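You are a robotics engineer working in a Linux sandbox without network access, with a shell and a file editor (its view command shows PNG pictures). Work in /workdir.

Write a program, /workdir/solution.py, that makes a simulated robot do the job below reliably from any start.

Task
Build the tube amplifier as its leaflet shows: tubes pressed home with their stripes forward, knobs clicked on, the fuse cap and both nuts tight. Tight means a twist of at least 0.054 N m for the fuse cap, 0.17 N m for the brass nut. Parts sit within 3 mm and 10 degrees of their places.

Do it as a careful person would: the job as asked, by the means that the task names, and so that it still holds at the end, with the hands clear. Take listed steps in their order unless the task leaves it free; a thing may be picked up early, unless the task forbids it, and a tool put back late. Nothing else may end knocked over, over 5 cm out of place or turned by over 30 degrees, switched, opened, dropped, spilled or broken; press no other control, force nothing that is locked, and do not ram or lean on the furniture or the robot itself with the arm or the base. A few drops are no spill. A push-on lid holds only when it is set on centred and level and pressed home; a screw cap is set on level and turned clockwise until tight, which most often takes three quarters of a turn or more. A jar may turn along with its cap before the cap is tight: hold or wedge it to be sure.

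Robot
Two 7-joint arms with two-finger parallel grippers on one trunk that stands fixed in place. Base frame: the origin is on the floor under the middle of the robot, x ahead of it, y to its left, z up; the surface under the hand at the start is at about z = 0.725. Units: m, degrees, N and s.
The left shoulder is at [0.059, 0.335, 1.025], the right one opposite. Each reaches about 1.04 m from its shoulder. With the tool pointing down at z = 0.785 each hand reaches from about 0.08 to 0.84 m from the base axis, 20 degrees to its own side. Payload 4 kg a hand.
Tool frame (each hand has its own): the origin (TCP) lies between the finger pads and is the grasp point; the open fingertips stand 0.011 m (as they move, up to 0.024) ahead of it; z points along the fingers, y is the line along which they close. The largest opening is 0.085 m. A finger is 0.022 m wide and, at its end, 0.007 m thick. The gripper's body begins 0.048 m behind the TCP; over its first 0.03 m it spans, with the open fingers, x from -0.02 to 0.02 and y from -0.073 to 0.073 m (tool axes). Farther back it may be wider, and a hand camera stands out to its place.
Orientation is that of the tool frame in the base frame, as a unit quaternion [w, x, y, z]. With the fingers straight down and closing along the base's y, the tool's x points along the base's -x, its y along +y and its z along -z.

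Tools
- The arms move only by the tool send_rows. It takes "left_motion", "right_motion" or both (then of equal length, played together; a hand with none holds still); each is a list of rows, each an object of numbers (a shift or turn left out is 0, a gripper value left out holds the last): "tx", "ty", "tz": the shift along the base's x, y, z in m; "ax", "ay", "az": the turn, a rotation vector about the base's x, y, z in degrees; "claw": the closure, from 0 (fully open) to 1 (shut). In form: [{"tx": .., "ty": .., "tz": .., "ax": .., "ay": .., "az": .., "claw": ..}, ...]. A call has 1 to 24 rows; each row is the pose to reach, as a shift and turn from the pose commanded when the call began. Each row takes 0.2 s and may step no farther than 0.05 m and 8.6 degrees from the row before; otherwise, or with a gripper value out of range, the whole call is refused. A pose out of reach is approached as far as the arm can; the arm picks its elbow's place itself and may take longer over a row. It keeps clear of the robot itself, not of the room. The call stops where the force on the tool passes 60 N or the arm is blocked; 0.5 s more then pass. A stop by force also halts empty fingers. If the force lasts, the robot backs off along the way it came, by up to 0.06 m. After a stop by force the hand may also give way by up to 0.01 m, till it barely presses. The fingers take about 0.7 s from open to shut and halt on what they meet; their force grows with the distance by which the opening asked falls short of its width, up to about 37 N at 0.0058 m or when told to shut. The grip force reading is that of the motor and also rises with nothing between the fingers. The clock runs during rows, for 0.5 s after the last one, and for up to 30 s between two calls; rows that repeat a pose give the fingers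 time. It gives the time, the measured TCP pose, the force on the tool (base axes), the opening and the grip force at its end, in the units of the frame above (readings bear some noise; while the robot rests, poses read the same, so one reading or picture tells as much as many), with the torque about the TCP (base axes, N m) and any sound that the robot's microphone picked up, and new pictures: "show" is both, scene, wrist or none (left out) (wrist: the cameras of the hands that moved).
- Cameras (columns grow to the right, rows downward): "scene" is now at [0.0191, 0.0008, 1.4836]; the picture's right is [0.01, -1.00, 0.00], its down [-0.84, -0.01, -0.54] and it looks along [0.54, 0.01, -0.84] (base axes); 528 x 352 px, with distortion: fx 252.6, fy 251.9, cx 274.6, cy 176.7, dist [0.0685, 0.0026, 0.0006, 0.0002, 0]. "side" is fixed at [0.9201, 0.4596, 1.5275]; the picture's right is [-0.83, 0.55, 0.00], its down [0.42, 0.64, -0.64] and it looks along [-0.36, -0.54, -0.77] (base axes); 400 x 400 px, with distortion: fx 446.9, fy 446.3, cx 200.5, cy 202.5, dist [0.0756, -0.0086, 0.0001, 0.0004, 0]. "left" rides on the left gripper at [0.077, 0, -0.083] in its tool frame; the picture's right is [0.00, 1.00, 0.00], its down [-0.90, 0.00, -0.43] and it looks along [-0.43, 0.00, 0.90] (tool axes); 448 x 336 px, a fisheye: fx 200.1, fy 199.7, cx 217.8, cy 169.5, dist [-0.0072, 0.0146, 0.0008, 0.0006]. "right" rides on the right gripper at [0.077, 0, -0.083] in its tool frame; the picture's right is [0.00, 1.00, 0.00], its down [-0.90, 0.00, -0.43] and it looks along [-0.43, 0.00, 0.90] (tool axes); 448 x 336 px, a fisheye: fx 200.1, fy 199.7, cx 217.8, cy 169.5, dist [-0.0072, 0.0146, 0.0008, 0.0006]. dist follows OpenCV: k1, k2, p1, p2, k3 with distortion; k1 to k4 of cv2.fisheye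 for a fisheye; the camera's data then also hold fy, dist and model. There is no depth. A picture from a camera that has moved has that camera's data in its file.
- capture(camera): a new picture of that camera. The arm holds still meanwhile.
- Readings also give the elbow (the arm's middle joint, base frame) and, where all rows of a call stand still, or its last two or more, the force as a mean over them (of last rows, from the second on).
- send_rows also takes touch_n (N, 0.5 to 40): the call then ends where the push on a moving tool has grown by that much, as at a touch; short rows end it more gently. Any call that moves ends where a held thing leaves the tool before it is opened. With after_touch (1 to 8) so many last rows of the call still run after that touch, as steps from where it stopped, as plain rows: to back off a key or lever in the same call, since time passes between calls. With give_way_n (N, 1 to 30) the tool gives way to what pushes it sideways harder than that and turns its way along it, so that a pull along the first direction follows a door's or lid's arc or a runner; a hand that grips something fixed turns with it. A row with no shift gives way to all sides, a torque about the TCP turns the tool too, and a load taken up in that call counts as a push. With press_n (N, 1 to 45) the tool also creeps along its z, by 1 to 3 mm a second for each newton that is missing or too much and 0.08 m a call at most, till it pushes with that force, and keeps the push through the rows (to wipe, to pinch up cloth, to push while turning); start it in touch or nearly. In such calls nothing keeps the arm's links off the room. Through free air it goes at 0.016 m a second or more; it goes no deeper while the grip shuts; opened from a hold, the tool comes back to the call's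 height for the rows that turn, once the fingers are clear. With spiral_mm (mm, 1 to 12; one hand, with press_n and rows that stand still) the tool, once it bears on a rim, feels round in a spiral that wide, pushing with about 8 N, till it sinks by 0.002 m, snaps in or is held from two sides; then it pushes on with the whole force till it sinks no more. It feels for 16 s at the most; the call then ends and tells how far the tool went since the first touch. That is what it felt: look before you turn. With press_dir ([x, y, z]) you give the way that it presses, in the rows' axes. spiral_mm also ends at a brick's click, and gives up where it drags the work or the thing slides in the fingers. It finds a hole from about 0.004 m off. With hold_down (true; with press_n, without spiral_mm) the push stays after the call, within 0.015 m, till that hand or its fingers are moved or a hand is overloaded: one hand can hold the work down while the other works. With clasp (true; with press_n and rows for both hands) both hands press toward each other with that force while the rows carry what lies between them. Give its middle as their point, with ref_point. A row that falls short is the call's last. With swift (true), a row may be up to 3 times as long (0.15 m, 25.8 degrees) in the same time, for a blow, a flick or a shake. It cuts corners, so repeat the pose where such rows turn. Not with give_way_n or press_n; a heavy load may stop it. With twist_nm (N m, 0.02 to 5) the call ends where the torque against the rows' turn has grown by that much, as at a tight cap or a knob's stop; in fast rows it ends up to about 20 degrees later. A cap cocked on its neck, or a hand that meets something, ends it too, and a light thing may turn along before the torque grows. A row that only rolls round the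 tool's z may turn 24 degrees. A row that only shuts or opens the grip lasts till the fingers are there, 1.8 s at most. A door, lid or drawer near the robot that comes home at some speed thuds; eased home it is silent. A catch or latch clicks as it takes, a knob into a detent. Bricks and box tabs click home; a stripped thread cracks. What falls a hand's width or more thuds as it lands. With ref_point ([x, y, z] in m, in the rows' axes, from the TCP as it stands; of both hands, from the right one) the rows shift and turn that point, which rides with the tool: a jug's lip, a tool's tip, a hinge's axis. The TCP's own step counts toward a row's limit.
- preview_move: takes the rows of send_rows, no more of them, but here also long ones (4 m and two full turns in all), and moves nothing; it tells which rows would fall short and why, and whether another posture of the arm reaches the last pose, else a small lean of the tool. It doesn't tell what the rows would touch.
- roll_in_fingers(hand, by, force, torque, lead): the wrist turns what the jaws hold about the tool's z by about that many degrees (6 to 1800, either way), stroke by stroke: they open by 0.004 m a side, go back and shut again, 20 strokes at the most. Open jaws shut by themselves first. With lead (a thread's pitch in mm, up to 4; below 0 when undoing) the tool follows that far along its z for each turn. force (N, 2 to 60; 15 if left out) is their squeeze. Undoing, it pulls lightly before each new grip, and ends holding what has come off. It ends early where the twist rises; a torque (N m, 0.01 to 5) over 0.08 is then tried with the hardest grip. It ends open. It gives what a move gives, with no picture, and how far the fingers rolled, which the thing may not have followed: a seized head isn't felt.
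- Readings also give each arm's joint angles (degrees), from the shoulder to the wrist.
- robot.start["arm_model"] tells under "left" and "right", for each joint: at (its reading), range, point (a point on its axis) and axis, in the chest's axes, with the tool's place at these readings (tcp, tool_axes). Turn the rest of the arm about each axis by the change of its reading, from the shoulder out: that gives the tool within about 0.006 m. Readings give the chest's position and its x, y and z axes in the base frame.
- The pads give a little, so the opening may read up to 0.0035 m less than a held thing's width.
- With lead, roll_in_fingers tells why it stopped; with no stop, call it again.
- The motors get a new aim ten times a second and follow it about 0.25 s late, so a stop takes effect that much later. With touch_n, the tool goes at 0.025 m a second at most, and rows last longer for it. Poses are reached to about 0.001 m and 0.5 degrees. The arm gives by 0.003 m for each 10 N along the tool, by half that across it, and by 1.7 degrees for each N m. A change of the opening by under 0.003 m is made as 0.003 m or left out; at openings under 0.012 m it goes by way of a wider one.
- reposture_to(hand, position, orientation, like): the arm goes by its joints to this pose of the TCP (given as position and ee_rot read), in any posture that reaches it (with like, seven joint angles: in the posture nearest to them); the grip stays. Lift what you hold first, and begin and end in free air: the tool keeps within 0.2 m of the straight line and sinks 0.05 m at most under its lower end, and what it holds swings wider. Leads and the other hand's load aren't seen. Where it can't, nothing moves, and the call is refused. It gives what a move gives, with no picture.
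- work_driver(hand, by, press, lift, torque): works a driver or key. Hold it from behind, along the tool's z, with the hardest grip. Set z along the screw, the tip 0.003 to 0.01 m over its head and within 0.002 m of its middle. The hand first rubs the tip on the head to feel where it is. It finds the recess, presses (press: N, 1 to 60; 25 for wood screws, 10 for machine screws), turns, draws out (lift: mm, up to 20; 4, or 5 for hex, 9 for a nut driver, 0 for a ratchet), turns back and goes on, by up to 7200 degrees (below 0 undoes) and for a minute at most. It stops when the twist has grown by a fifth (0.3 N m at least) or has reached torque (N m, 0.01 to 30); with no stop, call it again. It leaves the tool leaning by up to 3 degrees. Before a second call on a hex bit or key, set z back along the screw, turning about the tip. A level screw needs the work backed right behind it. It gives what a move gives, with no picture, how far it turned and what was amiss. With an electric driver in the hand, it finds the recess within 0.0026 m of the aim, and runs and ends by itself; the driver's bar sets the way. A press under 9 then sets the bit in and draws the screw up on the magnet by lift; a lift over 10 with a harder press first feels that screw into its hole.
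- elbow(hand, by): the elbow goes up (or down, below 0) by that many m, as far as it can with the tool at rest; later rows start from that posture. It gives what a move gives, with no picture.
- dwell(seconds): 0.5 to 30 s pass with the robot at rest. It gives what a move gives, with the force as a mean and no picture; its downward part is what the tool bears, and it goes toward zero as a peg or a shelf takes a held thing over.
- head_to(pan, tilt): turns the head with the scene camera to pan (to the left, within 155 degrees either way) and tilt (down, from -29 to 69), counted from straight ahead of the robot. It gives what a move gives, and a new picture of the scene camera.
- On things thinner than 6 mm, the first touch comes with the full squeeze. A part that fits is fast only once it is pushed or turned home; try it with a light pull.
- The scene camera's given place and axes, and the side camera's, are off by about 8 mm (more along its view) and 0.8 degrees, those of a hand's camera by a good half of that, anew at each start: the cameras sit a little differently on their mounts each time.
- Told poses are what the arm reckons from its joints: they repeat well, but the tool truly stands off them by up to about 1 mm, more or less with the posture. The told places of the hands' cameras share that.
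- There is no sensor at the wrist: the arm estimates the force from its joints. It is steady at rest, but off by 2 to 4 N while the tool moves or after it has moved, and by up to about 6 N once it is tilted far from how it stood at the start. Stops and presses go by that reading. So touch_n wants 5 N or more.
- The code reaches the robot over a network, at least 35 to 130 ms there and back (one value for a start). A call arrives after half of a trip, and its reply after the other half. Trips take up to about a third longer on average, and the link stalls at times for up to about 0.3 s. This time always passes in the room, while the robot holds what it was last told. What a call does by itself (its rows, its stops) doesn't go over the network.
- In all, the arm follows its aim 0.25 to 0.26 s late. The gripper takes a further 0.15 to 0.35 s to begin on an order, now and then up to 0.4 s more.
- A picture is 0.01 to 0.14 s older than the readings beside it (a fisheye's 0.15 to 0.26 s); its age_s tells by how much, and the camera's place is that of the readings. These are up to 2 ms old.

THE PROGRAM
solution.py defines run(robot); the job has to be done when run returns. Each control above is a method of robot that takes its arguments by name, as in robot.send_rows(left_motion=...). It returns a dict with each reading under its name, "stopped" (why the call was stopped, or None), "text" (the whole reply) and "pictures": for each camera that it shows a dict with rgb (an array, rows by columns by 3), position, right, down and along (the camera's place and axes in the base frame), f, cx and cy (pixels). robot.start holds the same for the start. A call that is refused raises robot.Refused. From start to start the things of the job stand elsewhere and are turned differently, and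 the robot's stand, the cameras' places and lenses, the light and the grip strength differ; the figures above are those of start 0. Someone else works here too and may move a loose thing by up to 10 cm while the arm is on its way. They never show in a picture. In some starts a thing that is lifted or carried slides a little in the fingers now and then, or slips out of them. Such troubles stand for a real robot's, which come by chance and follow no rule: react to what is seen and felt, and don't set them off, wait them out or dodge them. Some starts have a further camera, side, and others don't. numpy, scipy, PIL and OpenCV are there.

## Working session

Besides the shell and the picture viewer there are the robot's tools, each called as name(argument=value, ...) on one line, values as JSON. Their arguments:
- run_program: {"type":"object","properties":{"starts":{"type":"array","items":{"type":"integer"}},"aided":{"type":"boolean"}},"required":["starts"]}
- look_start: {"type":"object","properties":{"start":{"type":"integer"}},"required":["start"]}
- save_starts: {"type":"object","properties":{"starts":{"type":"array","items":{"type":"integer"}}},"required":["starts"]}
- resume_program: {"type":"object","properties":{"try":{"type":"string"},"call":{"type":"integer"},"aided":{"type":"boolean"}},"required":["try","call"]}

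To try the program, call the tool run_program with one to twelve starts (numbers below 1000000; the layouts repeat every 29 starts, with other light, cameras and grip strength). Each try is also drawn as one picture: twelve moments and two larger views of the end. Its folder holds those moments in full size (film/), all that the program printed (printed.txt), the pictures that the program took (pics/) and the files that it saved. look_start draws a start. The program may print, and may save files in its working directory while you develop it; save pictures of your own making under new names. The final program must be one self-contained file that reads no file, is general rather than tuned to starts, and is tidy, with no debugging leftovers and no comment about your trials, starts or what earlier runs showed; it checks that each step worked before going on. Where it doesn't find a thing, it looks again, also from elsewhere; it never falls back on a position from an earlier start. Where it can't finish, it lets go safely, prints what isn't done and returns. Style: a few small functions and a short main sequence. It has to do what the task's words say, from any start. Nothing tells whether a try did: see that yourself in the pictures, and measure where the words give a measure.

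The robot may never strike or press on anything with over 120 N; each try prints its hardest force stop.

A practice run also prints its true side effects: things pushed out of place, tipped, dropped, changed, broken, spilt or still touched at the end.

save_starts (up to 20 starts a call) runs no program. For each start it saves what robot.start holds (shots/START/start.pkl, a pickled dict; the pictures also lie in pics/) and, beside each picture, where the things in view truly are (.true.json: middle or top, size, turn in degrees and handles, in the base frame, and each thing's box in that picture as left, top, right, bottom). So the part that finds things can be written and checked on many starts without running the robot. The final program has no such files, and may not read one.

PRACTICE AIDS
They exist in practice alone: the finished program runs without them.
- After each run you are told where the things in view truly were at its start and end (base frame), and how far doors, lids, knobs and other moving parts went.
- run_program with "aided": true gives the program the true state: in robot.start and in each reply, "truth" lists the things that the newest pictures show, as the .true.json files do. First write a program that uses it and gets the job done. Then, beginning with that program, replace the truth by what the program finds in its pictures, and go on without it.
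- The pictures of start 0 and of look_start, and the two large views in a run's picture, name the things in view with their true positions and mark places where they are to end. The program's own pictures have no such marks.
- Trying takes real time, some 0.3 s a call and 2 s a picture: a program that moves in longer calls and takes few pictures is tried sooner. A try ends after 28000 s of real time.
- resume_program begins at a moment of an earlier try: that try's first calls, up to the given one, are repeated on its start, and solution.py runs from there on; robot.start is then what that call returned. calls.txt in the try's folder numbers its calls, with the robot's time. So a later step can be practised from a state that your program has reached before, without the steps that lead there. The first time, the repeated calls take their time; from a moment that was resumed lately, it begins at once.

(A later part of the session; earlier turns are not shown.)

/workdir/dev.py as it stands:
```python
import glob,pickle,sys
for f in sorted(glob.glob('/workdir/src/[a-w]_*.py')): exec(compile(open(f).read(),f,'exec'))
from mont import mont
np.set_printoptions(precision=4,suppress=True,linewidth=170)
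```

View /workdir/v/a.png

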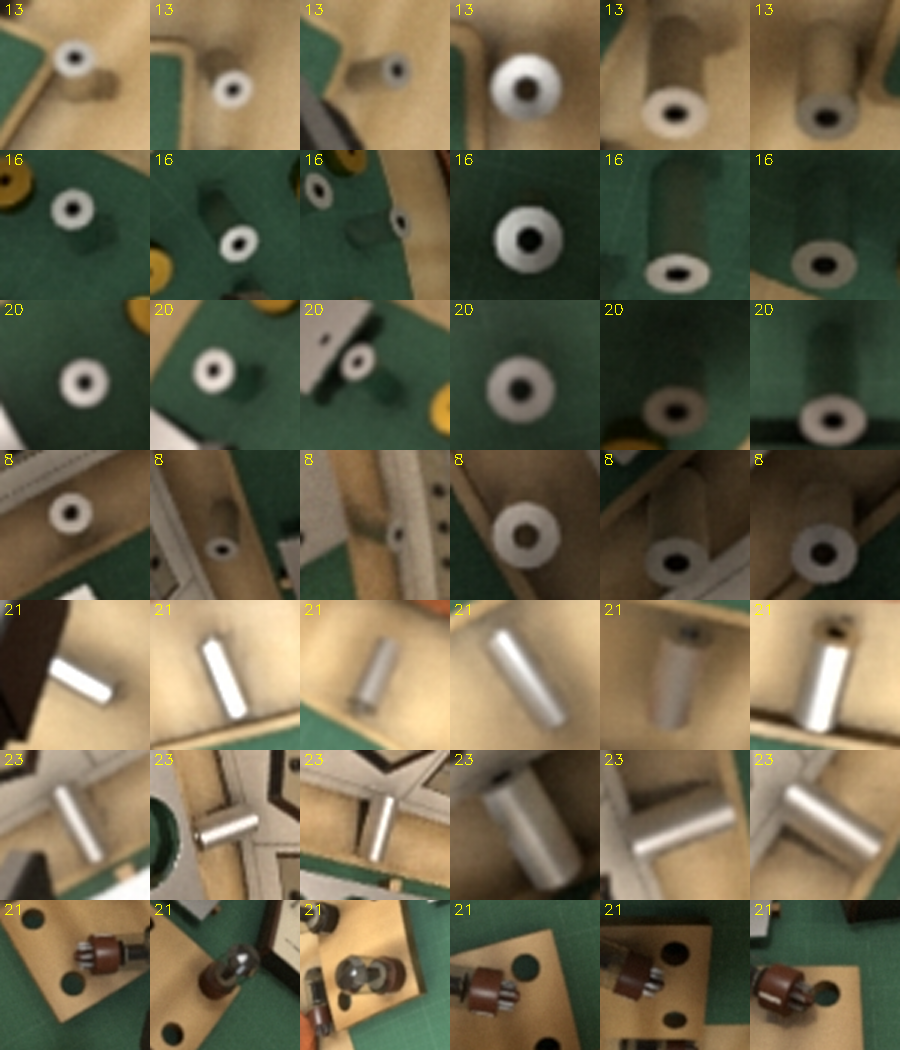

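```bash
cd /workdir && wc -l src/*.py && cat build.sh && cat ev.py
```

```text
    69 src/a_core.py
    48 src/b_view.py
   176 src/c_arm.py
   130 src/d_chassis.py
   176 src/e_space.py
   356 src/f_parts.py
   245 src/g_cell.py
   211 src/h_hold.py
   196 src/i_handle.py
   215 src/j_build.py
    13 src/x_all.py
    53 src/x_collect.py
    41 src/x_e2.py
    29 src/x_explore.py
    99 src/x_mech.py
    16 src/x_settle.py
    74 src/y_helpers.py
   110 src/z_debug.py
  2257 total
#!/bin/bash
# build.sh [debug]
cd /workdir
if [ "$1" = final ]; then cat src/[a-w]_*.py > solution.py; else cat src/[a-w]_*.py src/z_debug.py $2 > solution.py; fi
python -c "import solution" && echo built $(wc -l < solution.py)
import os; os.environ['OMP_NUM_THREADS']='1'
exec(open('/workdir/dev.py').read())
import json,time
from PIL import Image
KINDS={k.name:k for k in (COVER,FUSE,CAP,SMALL_TUBE,LARGE_TUBE,SPACER,PLATE,NUT,KNOB)}
NAMES={'cover':'transformer cover','nut':'brass nut','knob':'amplifier knob'}
def mm(v): return np.round(np.asarray(v,float)*1000,1).tolist()
class Stub:
    Refused=Exception
class Run:
    def __init__(s,d,start=None):
        s.dir=d if start is None else '/workdir/runs/%03d_start%d'%(d,start); s.ev=[]; s.name=s.dir.split('/')[-1]
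        with open(s.dir+'/events.pkl','rb') as f:
            try:
                while 1: s.ev.append(pickle.load(f))
            except (EOFError,pickle.UnpicklingError): pass
        s.start=s.ev[0]['start']; s.truths={e['n']:e['truth'] for e in s.ev if e['name']=='truth'}; s.cell=None
        s.files=dict(zip([int(l.split()[0]) for l in open(s.dir+'/calls.txt') if l.split()[-1] in('capture','head_to')],sorted(glob.glob(s.dir+'/pics/*.json'),key=lambda f:int(f.split('/')[-1].split('_')[0]))[len(glob.glob(s.dir+'/pics/000*.json')):]))
    def events(s,name): return [e for e in s.ev if e['name']==name]
    def at(s,name,n): return min(s.events(name),key=lambda e:abs(e['n']-n))
    def pic(s,id):
        b=s.files[id[0]][:-5]; assert b.endswith(id[1]); p=json.load(open(b+'.json')); p['rgb']=np.array(Image.open(b+'.png').convert('RGB')); p.setdefault('model',None); return p
    def obj(s,x,study=True):
        if isinstance(x,tuple) and x and isinstance(x[0],str):
            if x[0]=='Hold': return Hold(KINDS[x[1]],*x[2:])
            if x[0]=='Part': return Part(KINDS[x[1]],*x[2:])
            if x[0]=='Kind': return KINDS[x[1]]
            if x[0]=='Seat': return next(q for q in SEATS if q.name==x[1])
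            if x[0]=='Arm': return s.cell.arms[x[1]=='right']
            if x[0]=='Cell': return s.cell
            if x[0]=='View':
                v=View(s.pic(x[1]),x[4]); v.id=x[1]; v.told_at,v.told_axes=x[2],x[3]; v.white,v.balls=x[5],x[6]
                if study and x[5] is not None:
                    w=View(s.pic(x[1]),x[4]); studied(w,x[5],x[6]); v.evidence,v.edges,v.clear=w.evidence,w.edges,w.clear
                return v
        if isinstance(x,list): return [s.obj(e,study) for e in x]
        if isinstance(x,dict): return {k:s.obj(v,study) for k,v in x.items()}
        return x
    def state(s,e,when='before',views=False):
        r=Stub(); r.start=s.start; S=e[when]; c=s.cell=Cell(r,SEATS); c.reply=S['reply']
        c.mat,c.chassis,c.parts,c.seats,c.failed_grips=(s.obj(S[k]) for k in('mat','chassis','parts','seats','failed_grips'))
        c.fitted=[x for q in SEATS if q not in c.seats for x in q.solids()]
        for a,d in zip(c.arms,S['arms']): a.aim,a.hold,a.mount,a.white=tuple(d['aim']),s.obj(d['hold']),d['mount'],d['white']
        if views: c.views=s.obj(s.events('spot_parts')[0]['args'][1])
        return c
    def truth(s,n): return s.truths[max(k for k in s.truths if k<=n)]
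    def true_of(s,p,n):
        c=[t for t in s.truth(n) if t['name']==NAMES.get(p.kind.name,p.kind.name)]
        return min(c,key=lambda t:np.linalg.norm(t['centre']-p.at)) if c else None
def crop(view,parts,point=None,half=40,scale=4,cols=((0,255,0),(255,0,255),(0,255,255)),raw=False):
    point=parts[0].at if point is None else point
    c=np.round(view.project(np.asarray(point,float))).astype(int); im=np.pad(view.rgb,((400,400),(400,400),(0,0))); c=np.clip(c,-300,700)
    im=im[c[1]-half+400:c[1]+half+400,c[0]-half+400:c[0]+half+400]
    im=np.ascontiguousarray(np.clip(cv2.resize(im,None,fx=scale,fy=scale,interpolation=cv2.INTER_CUBIC),0,255).astype(np.uint8))
    for p,col in zip([] if raw else parts,cols*5):
        L=p.kind.lines; eye=(view.pose()[0]-p.at)@p.axes*1000
        a,b=(((eye-L[:,:3])*n).sum(1)>0 for n in(L[:,6:9],L[:,9:12])); ok=(a!=b)|(a&(L[:,12]>0))
        for u in (view.project(p.at+L[ok,:3].astype(float)/1000@p.axes.T)-c+half+0.5)*scale-0.5: cv2.circle(im,(int(u[0]*8),int(u[1]*8)),8,col,-1,cv2.LINE_AA,3)
    return im
```

```bash
cd /workdir && cat src/a_core.py src/b_view.py src/c_arm.py src/e_space.py
```

```text
from copy import copy
from functools import cache
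from itertools import product

import cv2
import numpy as np
from scipy import ndimage
from scipy.spatial.transform import Rotation

X, Y, UP = np.eye(3)


def unit(v):
    v = np.asarray(v, float)
    return v / (np.linalg.norm(v, axis=-1, keepdims=True) + 1e-12)


def cross(a, b):
    return np.array([a[1] * b[2] - a[2] * b[1], a[2] * b[0] - a[0] * b[2], a[0] * b[1] - a[1] * b[0]])


def rotmat(w):
    return cv2.Rodrigues(np.asarray(w, float))[0]


def rotvec(R):
    return Rotation.from_matrix(R).as_rotvec()


def turn(axis, degrees):
    return rotmat(unit(axis) * np.radians(degrees))


def angle_between(a, b):
    return np.degrees(np.arccos(np.clip(unit(a) @ unit(b), -1, 1)))


def angle_about(axis, a, b):
    """The turn about the axis that takes a to b, in degrees."""
    return np.degrees(np.arctan2(cross(a, b) @ axis, a @ b - (a @ axis) * (b @ axis)))


def wrap(degrees):
    return (degrees + 180) % 360 - 180


def heading(degrees):
    return np.array([np.cos(np.radians(degrees)), np.sin(np.radians(degrees)), 0.0])


def frame(z, x):
    """Axes (as columns) with the given z and an x as near to the given one as can be."""
    z = unit(z)
    x = unit(x - z * (x @ z))
    return np.c_[x, cross(z, x), z]


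def down(azimuth, tilt=0.0):
    """Tool axes with the fingers down and the camera towards the azimuth; a tilt raises the camera."""
    return frame(-UP, heading(azimuth)) @ turn(Y, tilt)


def inverse(at, axes):
    return -axes.T @ at, axes.T


def apart(a, b):
    """The level distance of two points."""
    return np.hypot(a[0] - b[0], a[1] - b[1])


class View:
    """A picture and its camera. mount (turn, shift in the camera's axes) corrects the told pose."""

    def __init__(self, picture, mount):
        self.rgb = picture['rgb'].astype(np.float32)
        self.told_at = np.array(picture['position'], float)
        self.told_axes = frame(picture['along'], np.array(picture['right'], float))
        self.focal = np.array([picture['f'], picture['fy']])
        self.centre = np.array([picture['cx'], picture['cy']])
        self.dist = np.array(picture['dist'], float)
        self.fisheye = picture['model'] == 'fisheye'
        self.mount = mount

    def pose(self, mount=None):
        mount = self.mount if mount is None else mount
        return self.told_at + self.told_axes @ mount[3:], self.told_axes @ rotmat(mount[:3])

    def moved(self, pose):
        view = copy(self)
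        view.told_at, view.told_axes = pose[0] + pose[1] @ self.told_at, pose[1] @ self.told_axes
        return view

    def project(self, points, mount=None):
        at, axes, k, focal, centre = (v.astype(points.dtype) for v in (*self.pose(mount), self.dist, self.focal, self.centre))
        c = (points - at) @ axes
        if self.fisheye:
            radius = np.hypot(c[..., 0], c[..., 1]) + 1e-9
            angle = np.arctan2(radius, c[..., 2])
            s = angle * angle
            scale = angle * (1 + s * (k[0] + s * (k[1] + s * (k[2] + s * k[3])))) / radius
        else:
            depth = np.maximum(c[..., 2], 1e-3)
            s = (c[..., 0] ** 2 + c[..., 1] ** 2) / depth ** 2
            scale = (1 + s * (k[0] + s * k[1])) / depth
        return c[..., :2] * scale[..., None] * focal + centre

    def sample(self, points, image=None):
        """The picture's colours at a grid of points."""
        uv = self.project(points).astype(np.float32)
        return cv2.remap(self.rgb if image is None else image, uv[..., 0], uv[..., 1], cv2.INTER_LINEAR)

    def shows(self, points):
        """Whether points lie well inside the picture."""
        uv = self.project(points)
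        inside = (uv > 4).all(-1) & (uv < np.array(self.rgb.shape[1::-1]) - 5).all(-1)
        return inside & ((np.linalg.norm(uv - self.centre, axis=-1) < 205) | (not self.fisheye))


UPPER_ARM, FOREARM, HAND = 0.4208, 0.3143, 0.3095
CAMERA_AT, CAMERA_ALONG = np.array([0.0778, 0, -0.0825]), unit([-0.431, 0, 0.902])
MAX_OPENING = 0.085


class Trouble(Exception):
    """A step did not work."""


def tip_ahead(opening):
    """How far the fingertips stand ahead of the TCP."""
    return np.sqrt(0.0572 ** 2 - (opening / 2 - 0.0052) ** 2) - 0.0327


def rows_between(start, goal, step, turn_step):
    turned = np.degrees(np.linalg.norm(rotvec(goal[1] @ start[1].T)))
    return max(np.linalg.norm(goal[0] - start[0]) / step, turned / turn_step)


def straight(start, goal, step=0.045, turn_step=8.2):
    """Poses along a straight line."""
    shift, twist = goal[0] - start[0], rotvec(goal[1] @ start[1].T)
    count = int(rows_between(start, goal, step, turn_step)) + 1
    return [(start[0] + share * shift, rotmat(share * twist) @ start[1]) for share in np.arange(1, count + 1) / count]


class Arm:
    """One arm with its gripper and camera. aim is the pose last commanded, hold the part in its fingers."""

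    def __init__(self, cell, name):
        self.cell, self.robot, self.name = cell, cell.robot, name
        self.side = 1 if name == 'left' else -1
        self.shoulder = np.array([0.059, 0.335 * self.side, 1.025])
        self.model = self.robot.start['arm_model'][name]
        self.mount, self.white, self.hold = np.zeros(6), None, None
        self.aim = self.at, self.axes

    @property
    def other(self):
        return self.cell.arms[self.side > 0]

    def reading(self, key):
        return np.array(self.cell.reply[f'{self.name}_{key}'], float)

    @property
    def at(self):
        return self.reading('position')

    @property
    def axes(self):
        return Rotation.from_quat(np.roll(self.reading('ee_rot'), -1)).as_matrix()

    @property
    def opening(self):
        return float(self.reading('width'))

    def forward(self, joints):
        """The tool's pose at these joint angles, and each joint's point and axis."""
        R, shift, pivots, axes = np.eye(3), np.array(self.robot.start['chest position']), [], []
        for point, axis, angle in zip(self.model['point'], self.model['axis'], joints - self.model['at']):
            pivots.append(R @ point + shift)
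            axes.append(R @ axis)
            R = R @ rotmat(np.multiply(axis, np.radians(angle)))
            shift = pivots[-1] - R @ point
        x, _, z = np.array(self.model['tool_axes'])
        return R @ self.model['tcp'] + shift, R @ frame(z, x), np.array(pivots), np.array(axes)

    def elbow_drift(self, joints):
        """How far the elbow stands to the side of its highest place."""
        pivots = self.forward(joints)[2]
        return abs((pivots[3] - self.shoulder) @ unit(cross(UP, pivots[5] - self.shoulder)))

    def rows_before_drift(self, poses, most):
        """Through how many of the poses the joints, moving as little as they can, keep the elbow's drift under this."""
        joints = self.reading('joint angles')
        for count, (at, axes) in enumerate(poses):
            for _ in range(3):
                tool_at, tool_axes, pivots, hinges = self.forward(joints)
                error = np.r_[at - tool_at, 0.3 * cv2.Rodrigues(axes @ tool_axes.T)[0].ravel()]
                J = np.r_[np.cross(hinges, tool_at - pivots).T, 0.3 * hinges.T]
                joints = joints + np.degrees(J.T @ np.linalg.solve(J @ J.T + 2e-4 * np.eye(6), error))
            if self.elbow_drift(joints) > most or pivots[3, 1] < self.cell.wall + 0.11:
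                return count
        return len(poses)

    def tangled(self):
        """Whether the wrist has flipped over or is at the end of its roll."""
        joints = self.reading('joint angles')
        return joints[5] < 5 or abs(joints[4]) > 170 or abs(joints[6]) > 173

    def joints_for(self, at, axes):
        """Joint angles with the elbow up, and the distance from shoulder to wrist."""
        reach = at - HAND * axes[:, 2] - self.shoulder
        span = np.linalg.norm(reach)
        across = unit([-reach[1], reach[0], 0])
        fold = np.arccos(np.clip((span ** 2 - UPPER_ARM ** 2 - FOREARM ** 2) / (2 * UPPER_ARM * FOREARM), -1, 1))
        lean = np.arccos(reach[2] / span) - np.arctan2(FOREARM * np.sin(fold), UPPER_ARM + FOREARM * np.cos(fold))
        forearm = rotmat(across * (lean + fold))[:, 2]
        hinge = unit(cross(forearm, axes[:, 2]))
        return np.array([-self.side * np.degrees(np.arctan2(reach[1], reach[0])), np.degrees(lean), 0, np.degrees(fold),
                         self.side * angle_about(forearm, across, hinge), angle_between(forearm, axes[:, 2]),
                         self.side * angle_about(axes[:, 2], hinge, -axes[:, 1])]), span

    def pose_for(self, joints):
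        """The inverse of joints_for."""
        upper = turn(UP, -self.side * joints[0]) @ turn(Y, joints[1])
        fore = upper @ turn(Y, joints[3])
        axes = fore @ turn(UP, self.side * joints[4]) @ turn(Y, joints[5]) @ turn(UP, self.side * joints[6] + 180)
        return self.shoulder + UPPER_ARM * upper[:, 2] + FOREARM * fore[:, 2] + HAND * axes[:, 2], axes

    def strain(self, at, axes):
        """0 for an easy pose, growing towards the arm's limits, and infinite beyond them."""
        joints, span = self.joints_for(at, axes)
        wrist = at - HAND * axes[:, 2]
        used = np.array([(span - 0.67) / 0.058, (joints[3] - 120) / 20, (abs(joints[4]) - 100) / 40,
                         (joints[5] - 100) / 13, (40 - joints[5]) / 20, (abs(joints[6]) - 120) / 40,
                         (self.cell.wall + 0.14 - wrist[1]) / 0.05, (-0.12 - self.side * wrist[1]) / 0.18])
        return np.inf if used.max() > 1 else float(np.sum(np.maximum(used, 0) ** 2))

    def send(self, poses, **options):
        """Play poses (at, axes) as rows; tell why the call stopped, if it did."""
        claw = {'claw': options.pop('claw')} if 'claw' in options else {}
        at, axes = self.aim
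        rows = [dict(zip(('tx', 'ty', 'tz', 'ax', 'ay', 'az'),
                         map(float, np.r_[p - at, np.degrees(rotvec(R @ axes.T))])), **claw) for p, R in poses]
        reply = self.cell.reply = self.robot.send_rows(**{self.name + '_motion': rows}, **options)
        self.cell.snaps += 'snap' in (reply.get('heard') or '')
        self.aim = (self.at, self.axes) if reply['stopped'] or 'press_n' in options else poses[-1]
        if self.hold and self.opening < 0.6 * self.hold.width:
            raise Trouble(f'the {self.hold.kind.name} slipped out of the fingers')
        return reply['stopped']

    def swing(self, start, goal, step=0.045):
        """Poses along which the joints turn evenly, so that they stay within their ranges."""
        first, last = self.joints_for(*start)[0], self.joints_for(*goal)[0]
        first[6] += 360 * round((self.reading('joint angles')[6] - first[6]) / 360)
        coarse = [self.pose_for(joints) for joints in np.linspace(first, last, 9)]
        count = int(8 * max(rows_between(*leg, step, 7.8) for leg in zip(coarse, coarse[1:]))) + 1
        return [self.pose_for(joints) for joints in np.linspace(first, last, count + 1)[1:-1]] + [goal]

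    def play(self, poses, **options):
        for first in range(0, len(poses), 21):
            if stopped := self.send(poses[first:first + 21], **options):
                return stopped

    def line(self, at, axes=None, step=0.045, **options):
        return self.play(straight(self.aim, (at, self.aim[1] if axes is None else axes), step), **options)

    def glide(self, poses):
        """Go through free air, and raise the elbow whenever it is about to drift aside."""
        while poses:
            count = self.rows_before_drift(poses[:21], 0.11)
            if count < len(poses[:21]) and self.elbow_drift(self.reading('joint angles')) > 0.07:
                self.cell.reply = self.robot.elbow(hand=self.name, by=0.3)
                count = self.rows_before_drift(poses[:21], max(0.11, self.elbow_drift(self.reading('joint angles')) + 0.03))
            if stopped := self.send(poses[:max(count, 3)]):
                return stopped
            poses = poses[max(count, 3):]

    def set_opening(self, opening):
        self.send([self.aim], claw=float(np.clip(1 - opening / MAX_OPENING, 0, 1)))
        return self.opening

    def ease(self):
        """Take back the push that a press has left."""
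        for _ in range(3):
            push = self.reading('contact_force')[2]
            if push > 4:
                self.line(self.aim[0] + UP * 0.0007 * push)
                self.aim = self.at, self.aim[1]

    def capture(self):
        self.cell.reply = self.robot.dwell(seconds=0.5)
        return View(self.robot.capture(camera=self.name)['pictures'][self.name], self.mount)


class Solid:
    """A box, or a cylinder about its z, by its middle, axes and half sizes. A loose one may be nudged at need."""

    def __init__(self, at, axes, half, cylinder=False, loose=False):
        self.at, self.axes, self.half = np.asarray(at, float), axes, np.asarray(half, float)
        self.cylinder, self.loose = cylinder, loose

    def moved(self, pose):
        return Solid(pose[0] + pose[1] @ self.at, pose[1] @ self.axes, self.half, self.cylinder, self.loose)

    def distance(self, points):
        local = (points - self.at) @ self.axes
        if self.cylinder:
            beyond = np.stack([np.hypot(local[..., 0], local[..., 1]), np.abs(local[..., 2])], -1) - self.half[1:]
        else:
            beyond = np.abs(local) - self.half
        return np.linalg.norm(np.maximum(beyond, 0), axis=-1) + np.minimum(beyond.max(-1), 0)


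def box(low, high):
    return Solid(np.add(low, high) / 2, np.eye(3), np.subtract(high, low) / 2)


def post(foot, radius, height):
    return Solid(np.asarray(foot) + UP * height / 2, np.eye(3), [radius, radius, abs(height) / 2], True)


def hand_balls(opening):
    """Balls (x, y, z, radius in the tool's frame) that fill the gripper, its camera and the wrist."""
    y, tip = opening / 2, tip_ahead(opening)
    half = [(x, y + 0.0035, tip - back, 0.0042) for x in (-0.0078, 0, 0.0078) for back in (0.0035, 0.011, 0.019, 0.027)]
    half += [(x, y + out, tip - back, 0.009) for x in (-0.007, 0.007)
             for out, back in ((0.007, 0.038), (0.012, 0.048), (0.023, 0.049))]
    half += [(x, out, z, 0.012) for x in (-0.009, 0.009)
             for out, z in ((0.008, -0.060), (y / 2 + 0.018, tip - 0.062), (y / 2 + 0.040, tip - 0.066))]
    half += [(0, y / 4 + 0.047, -0.085, 0.017), (-0.05, 0.009, -0.074, 0.014), (-0.048, 0.008, -0.094, 0.015),
             (0.082, 0.013, -0.099, 0.02), (0.08, 0.032, -0.101, 0.018), (0.058, 0.02, -0.118, 0.024)]
    middle = [(0, 0, -0.094, 0.037), (0, 0, -0.12, 0.042), (0, 0, -0.16, 0.047), (0, 0, -0.21, 0.05),
              (0, 0, -0.26, 0.06), (0, 0, -HAND, 0.08)]
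    return np.vstack([half, np.multiply(half, [1, -1, 1, 1]), middle])


def placed(balls, at, axes):
    return np.c_[at + balls[:, :3] @ axes.T, balls[:, 3]]


def hand_solids(arm):
    return [solid.moved((arm.at, arm.axes)) for solid in (
        box([-0.012, -arm.opening / 2 - 0.008, -0.02], [0.012, arm.opening / 2 + 0.008, 0.024]),
        box([-0.021, -0.073, -0.1], [0.021, 0.073, -0.015]), box([-0.064, -0.025, -0.11], [0, 0.025, -0.06]),
        box([0, -0.05, -0.14], [0.102, 0.05, -0.079]), post([0, 0, -0.06], 0.05, -0.33))]


def carried_balls(arm):
    """Balls that fill the hand and what it holds."""
    balls = hand_balls(arm.opening)
    if arm.hold:
        size = arm.hold.kind.size
        radius, long = np.median(size) / 2, size.argmax()
        along = np.linspace(-1, 1, 9) * (size[long] / 2 - radius / 2)
        balls = np.r_[balls, np.c_[arm.hold.at + along[:, None] * arm.hold.axes[:, long], np.full(9, radius)]]
    return balls


def clearances(balls, poses, solids):
    """For each pose of the tool (rows) and each solid (columns), the least gap between the balls and the solid."""
    points = np.array([at + balls[:, :3] @ axes.T for at, axes in poses])
    low, high = points.min((0, 1)), points.max((0, 1))
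    gaps = np.full((len(poses), len(solids)), 0.05)
    for i, solid in enumerate(solids):
        if np.linalg.norm(solid.at - np.clip(solid.at, low, high)) < np.linalg.norm(solid.half) + 0.1:
            gaps[:, i] = np.minimum(0.05, (solid.distance(points) - balls[:, 3]).min(1))
    return gaps


def chassis_solids():
    return ([box([-0.137, DECK_FRONT - 0.002, -0.035], [0.137, DECK_BACK, 0]),
             box(TRANSFORMER - [0.034, 0.018, TRANSFORMER[2]], TRANSFORMER + [0.034, 0.018, 0]),
             post(FUSE_HOLDER, 0.007, -FUSE_HOLDER[2])]
            + [post(p, 0.018, -p[2]) for p in SOCKETS] + [post(p, 0.003, -p[2]) for p in STUDS]
            + [post(p, 0.003, 0.015) for p in SHAFTS])


# The mat's frame: origin under its middle on the floor, x away from the robot, y to the left.
GROUND = [box([-1, -1, 0.5], [1, 1, TABLE_Z]), box([-0.14, -0.27, TABLE_Z], [0.14, 0.27, MAT_Z])]
PLATE_RESTS = [box([0.06, y - 0.004, MAT_Z], [0.13, y + 0.004, 0.747]) for y in (-0.09, 0.09)]
RACK = box([-0.005, 0.150, MAT_Z], [0.130, 0.272, 0.751])
FUSE_STAND = post([0.105, -0.24, MAT_Z], 0.009, 0.012)
ROOM = [box([-1, -0.8, 0.5], [1, -0.58, 2]), box([0.24, -0.6, 1.15], [0.5, 0.6, 1.4]),
        Solid([0.26, 0, 0.845], turn(Y, 31), [0.025, 0.215, 0.16])]
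CLUTTER = [box([-0.17, side * 0.45 - 0.17, 0.5], [0.45, side * 0.45 + 0.17, 0.785]) for side in (-1, 1)]


def raised(arm, pose, height):
    """The pose lifted to a height, and drawn towards the shoulder as far as the arm needs."""
    at, axes = pose
    at = np.r_[at[:2], max(at[2], height)]
    while at[2] > pose[0][2] and arm.joints_for(at, axes)[1] > 0.722:
        at = at + 0.005 * unit((arm.shoulder - at) * [1, 1, 0])
    return at, axes


def route(arm, goal):
    """Poses along the lowest way to a goal that clears everything known: up, across and down."""
    def way(height, step):
        first, last = raised(arm, arm.aim, height), raised(arm, goal, height)
        return straight(arm.aim, first, step) + arm.swing(first, last, step) + straight(last, goal, step)

    balls, solids = carried_balls(arm), arm.cell.in_the_way() + hand_solids(arm.other)
    ends = clearances(balls, [arm.aim, goal], solids) - 0.002
    best = (-np.inf, None)
    for height in (0, 0.80, 0.83, 0.86, 0.89, 0.92, 0.95, 0.99, 1.03, 1.08):
        poses = way(height, 0.012)
        away = np.linalg.norm(np.array([at for at, _ in poses])[:, None] - [arm.aim[0], goal[0]], axis=2)
        spare = (clearances(balls, poses, solids) - np.minimum((ends + 0.2 * away[..., None]).min(1), 0.02)).min()
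        if spare > best[0] + 0.001:
            best = (spare, height)
        if spare >= 0:
            break
    return way(best[1], 0.045)


def parking(arm):
    return np.array([0.34, 0.33 * arm.side, 0.99]), down(-60 * arm.side)


def untangle(arm):
    """Go to the parking place by the joints."""
    arm.line(*raised(arm, arm.aim, 0.97))
    at, axes = parking(arm)
    arm.cell.reply = arm.robot.reposture_to(hand=arm.name, position=at.tolist(), like=arm.joints_for(at, axes)[0].tolist(),
                                            orientation=np.roll(Rotation.from_matrix(axes).as_quat(), 1).tolist())
    arm.aim = arm.at, arm.axes


def travel(arm, at, axes, alone=True):
    """Go to a pose; alone, the other arm first gets out of the way."""
    if alone:
        park(arm.other)
    for _ in range(3):
        if arm.tangled():
            untangle(arm)
        stopped = arm.glide(route(arm, (at, axes)))
        if rows_between((arm.at, arm.axes), (at, axes), 0.003, 1.5) < 1:
            return
        arm.aim = arm.at, arm.axes
        if stopped:
            break
    raise Trouble(f'the {arm.name} hand did not get to {at.round(3)}')


def park(arm):
    if np.linalg.norm(arm.at - parking(arm)[0]) > 0.01:
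        travel(arm, *parking(arm), alone=False)


def viewpoint(arm, target, distance, azimuth=None, slant=10.0, unlike=()):
    """A clear, easy pose whose camera shows the target from about this azimuth and slant, and not as the views unlike."""
    balls, solids, now = carried_balls(arm), arm.cell.in_the_way(), angle_about(UP, X, arm.aim[1][:, 0])
    wish = -UP if azimuth is None else -turn(cross(UP, heading(azimuth)), slant) @ UP
    choices = []
    for turned, lean, farther in product(range(0, 360, 15), (-28, -15, 0, 12, 25, 38, 50), (0, 0.03, 0.07, 0.13)):
        axes = down(turned, 25.5 - lean)
        along = axes @ CAMERA_ALONG
        cost = ((angle_between(along, wish) - slant * (azimuth is None)) / 12) ** 2 + (wrap(turned - now) / 150) ** 2
        cost += farther / 0.02 + sum(max(0, 32 - angle_between(along, target - view.told_at)) / 4 for view in unlike)
        choices.append((cost, target - axes @ CAMERA_AT - along * (distance + farther), axes))
    best = (np.inf, None)
    for cost, at, axes in sorted(choices, key=lambda choice: choice[0]):
        if cost < best[0]:
            cost += 2 * arm.strain(at, axes)
            if cost < best[0] and clearances(balls, [(at, axes)], solids).min() > 0.015:
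                best = (cost, (at, axes))
    return best[1]
```

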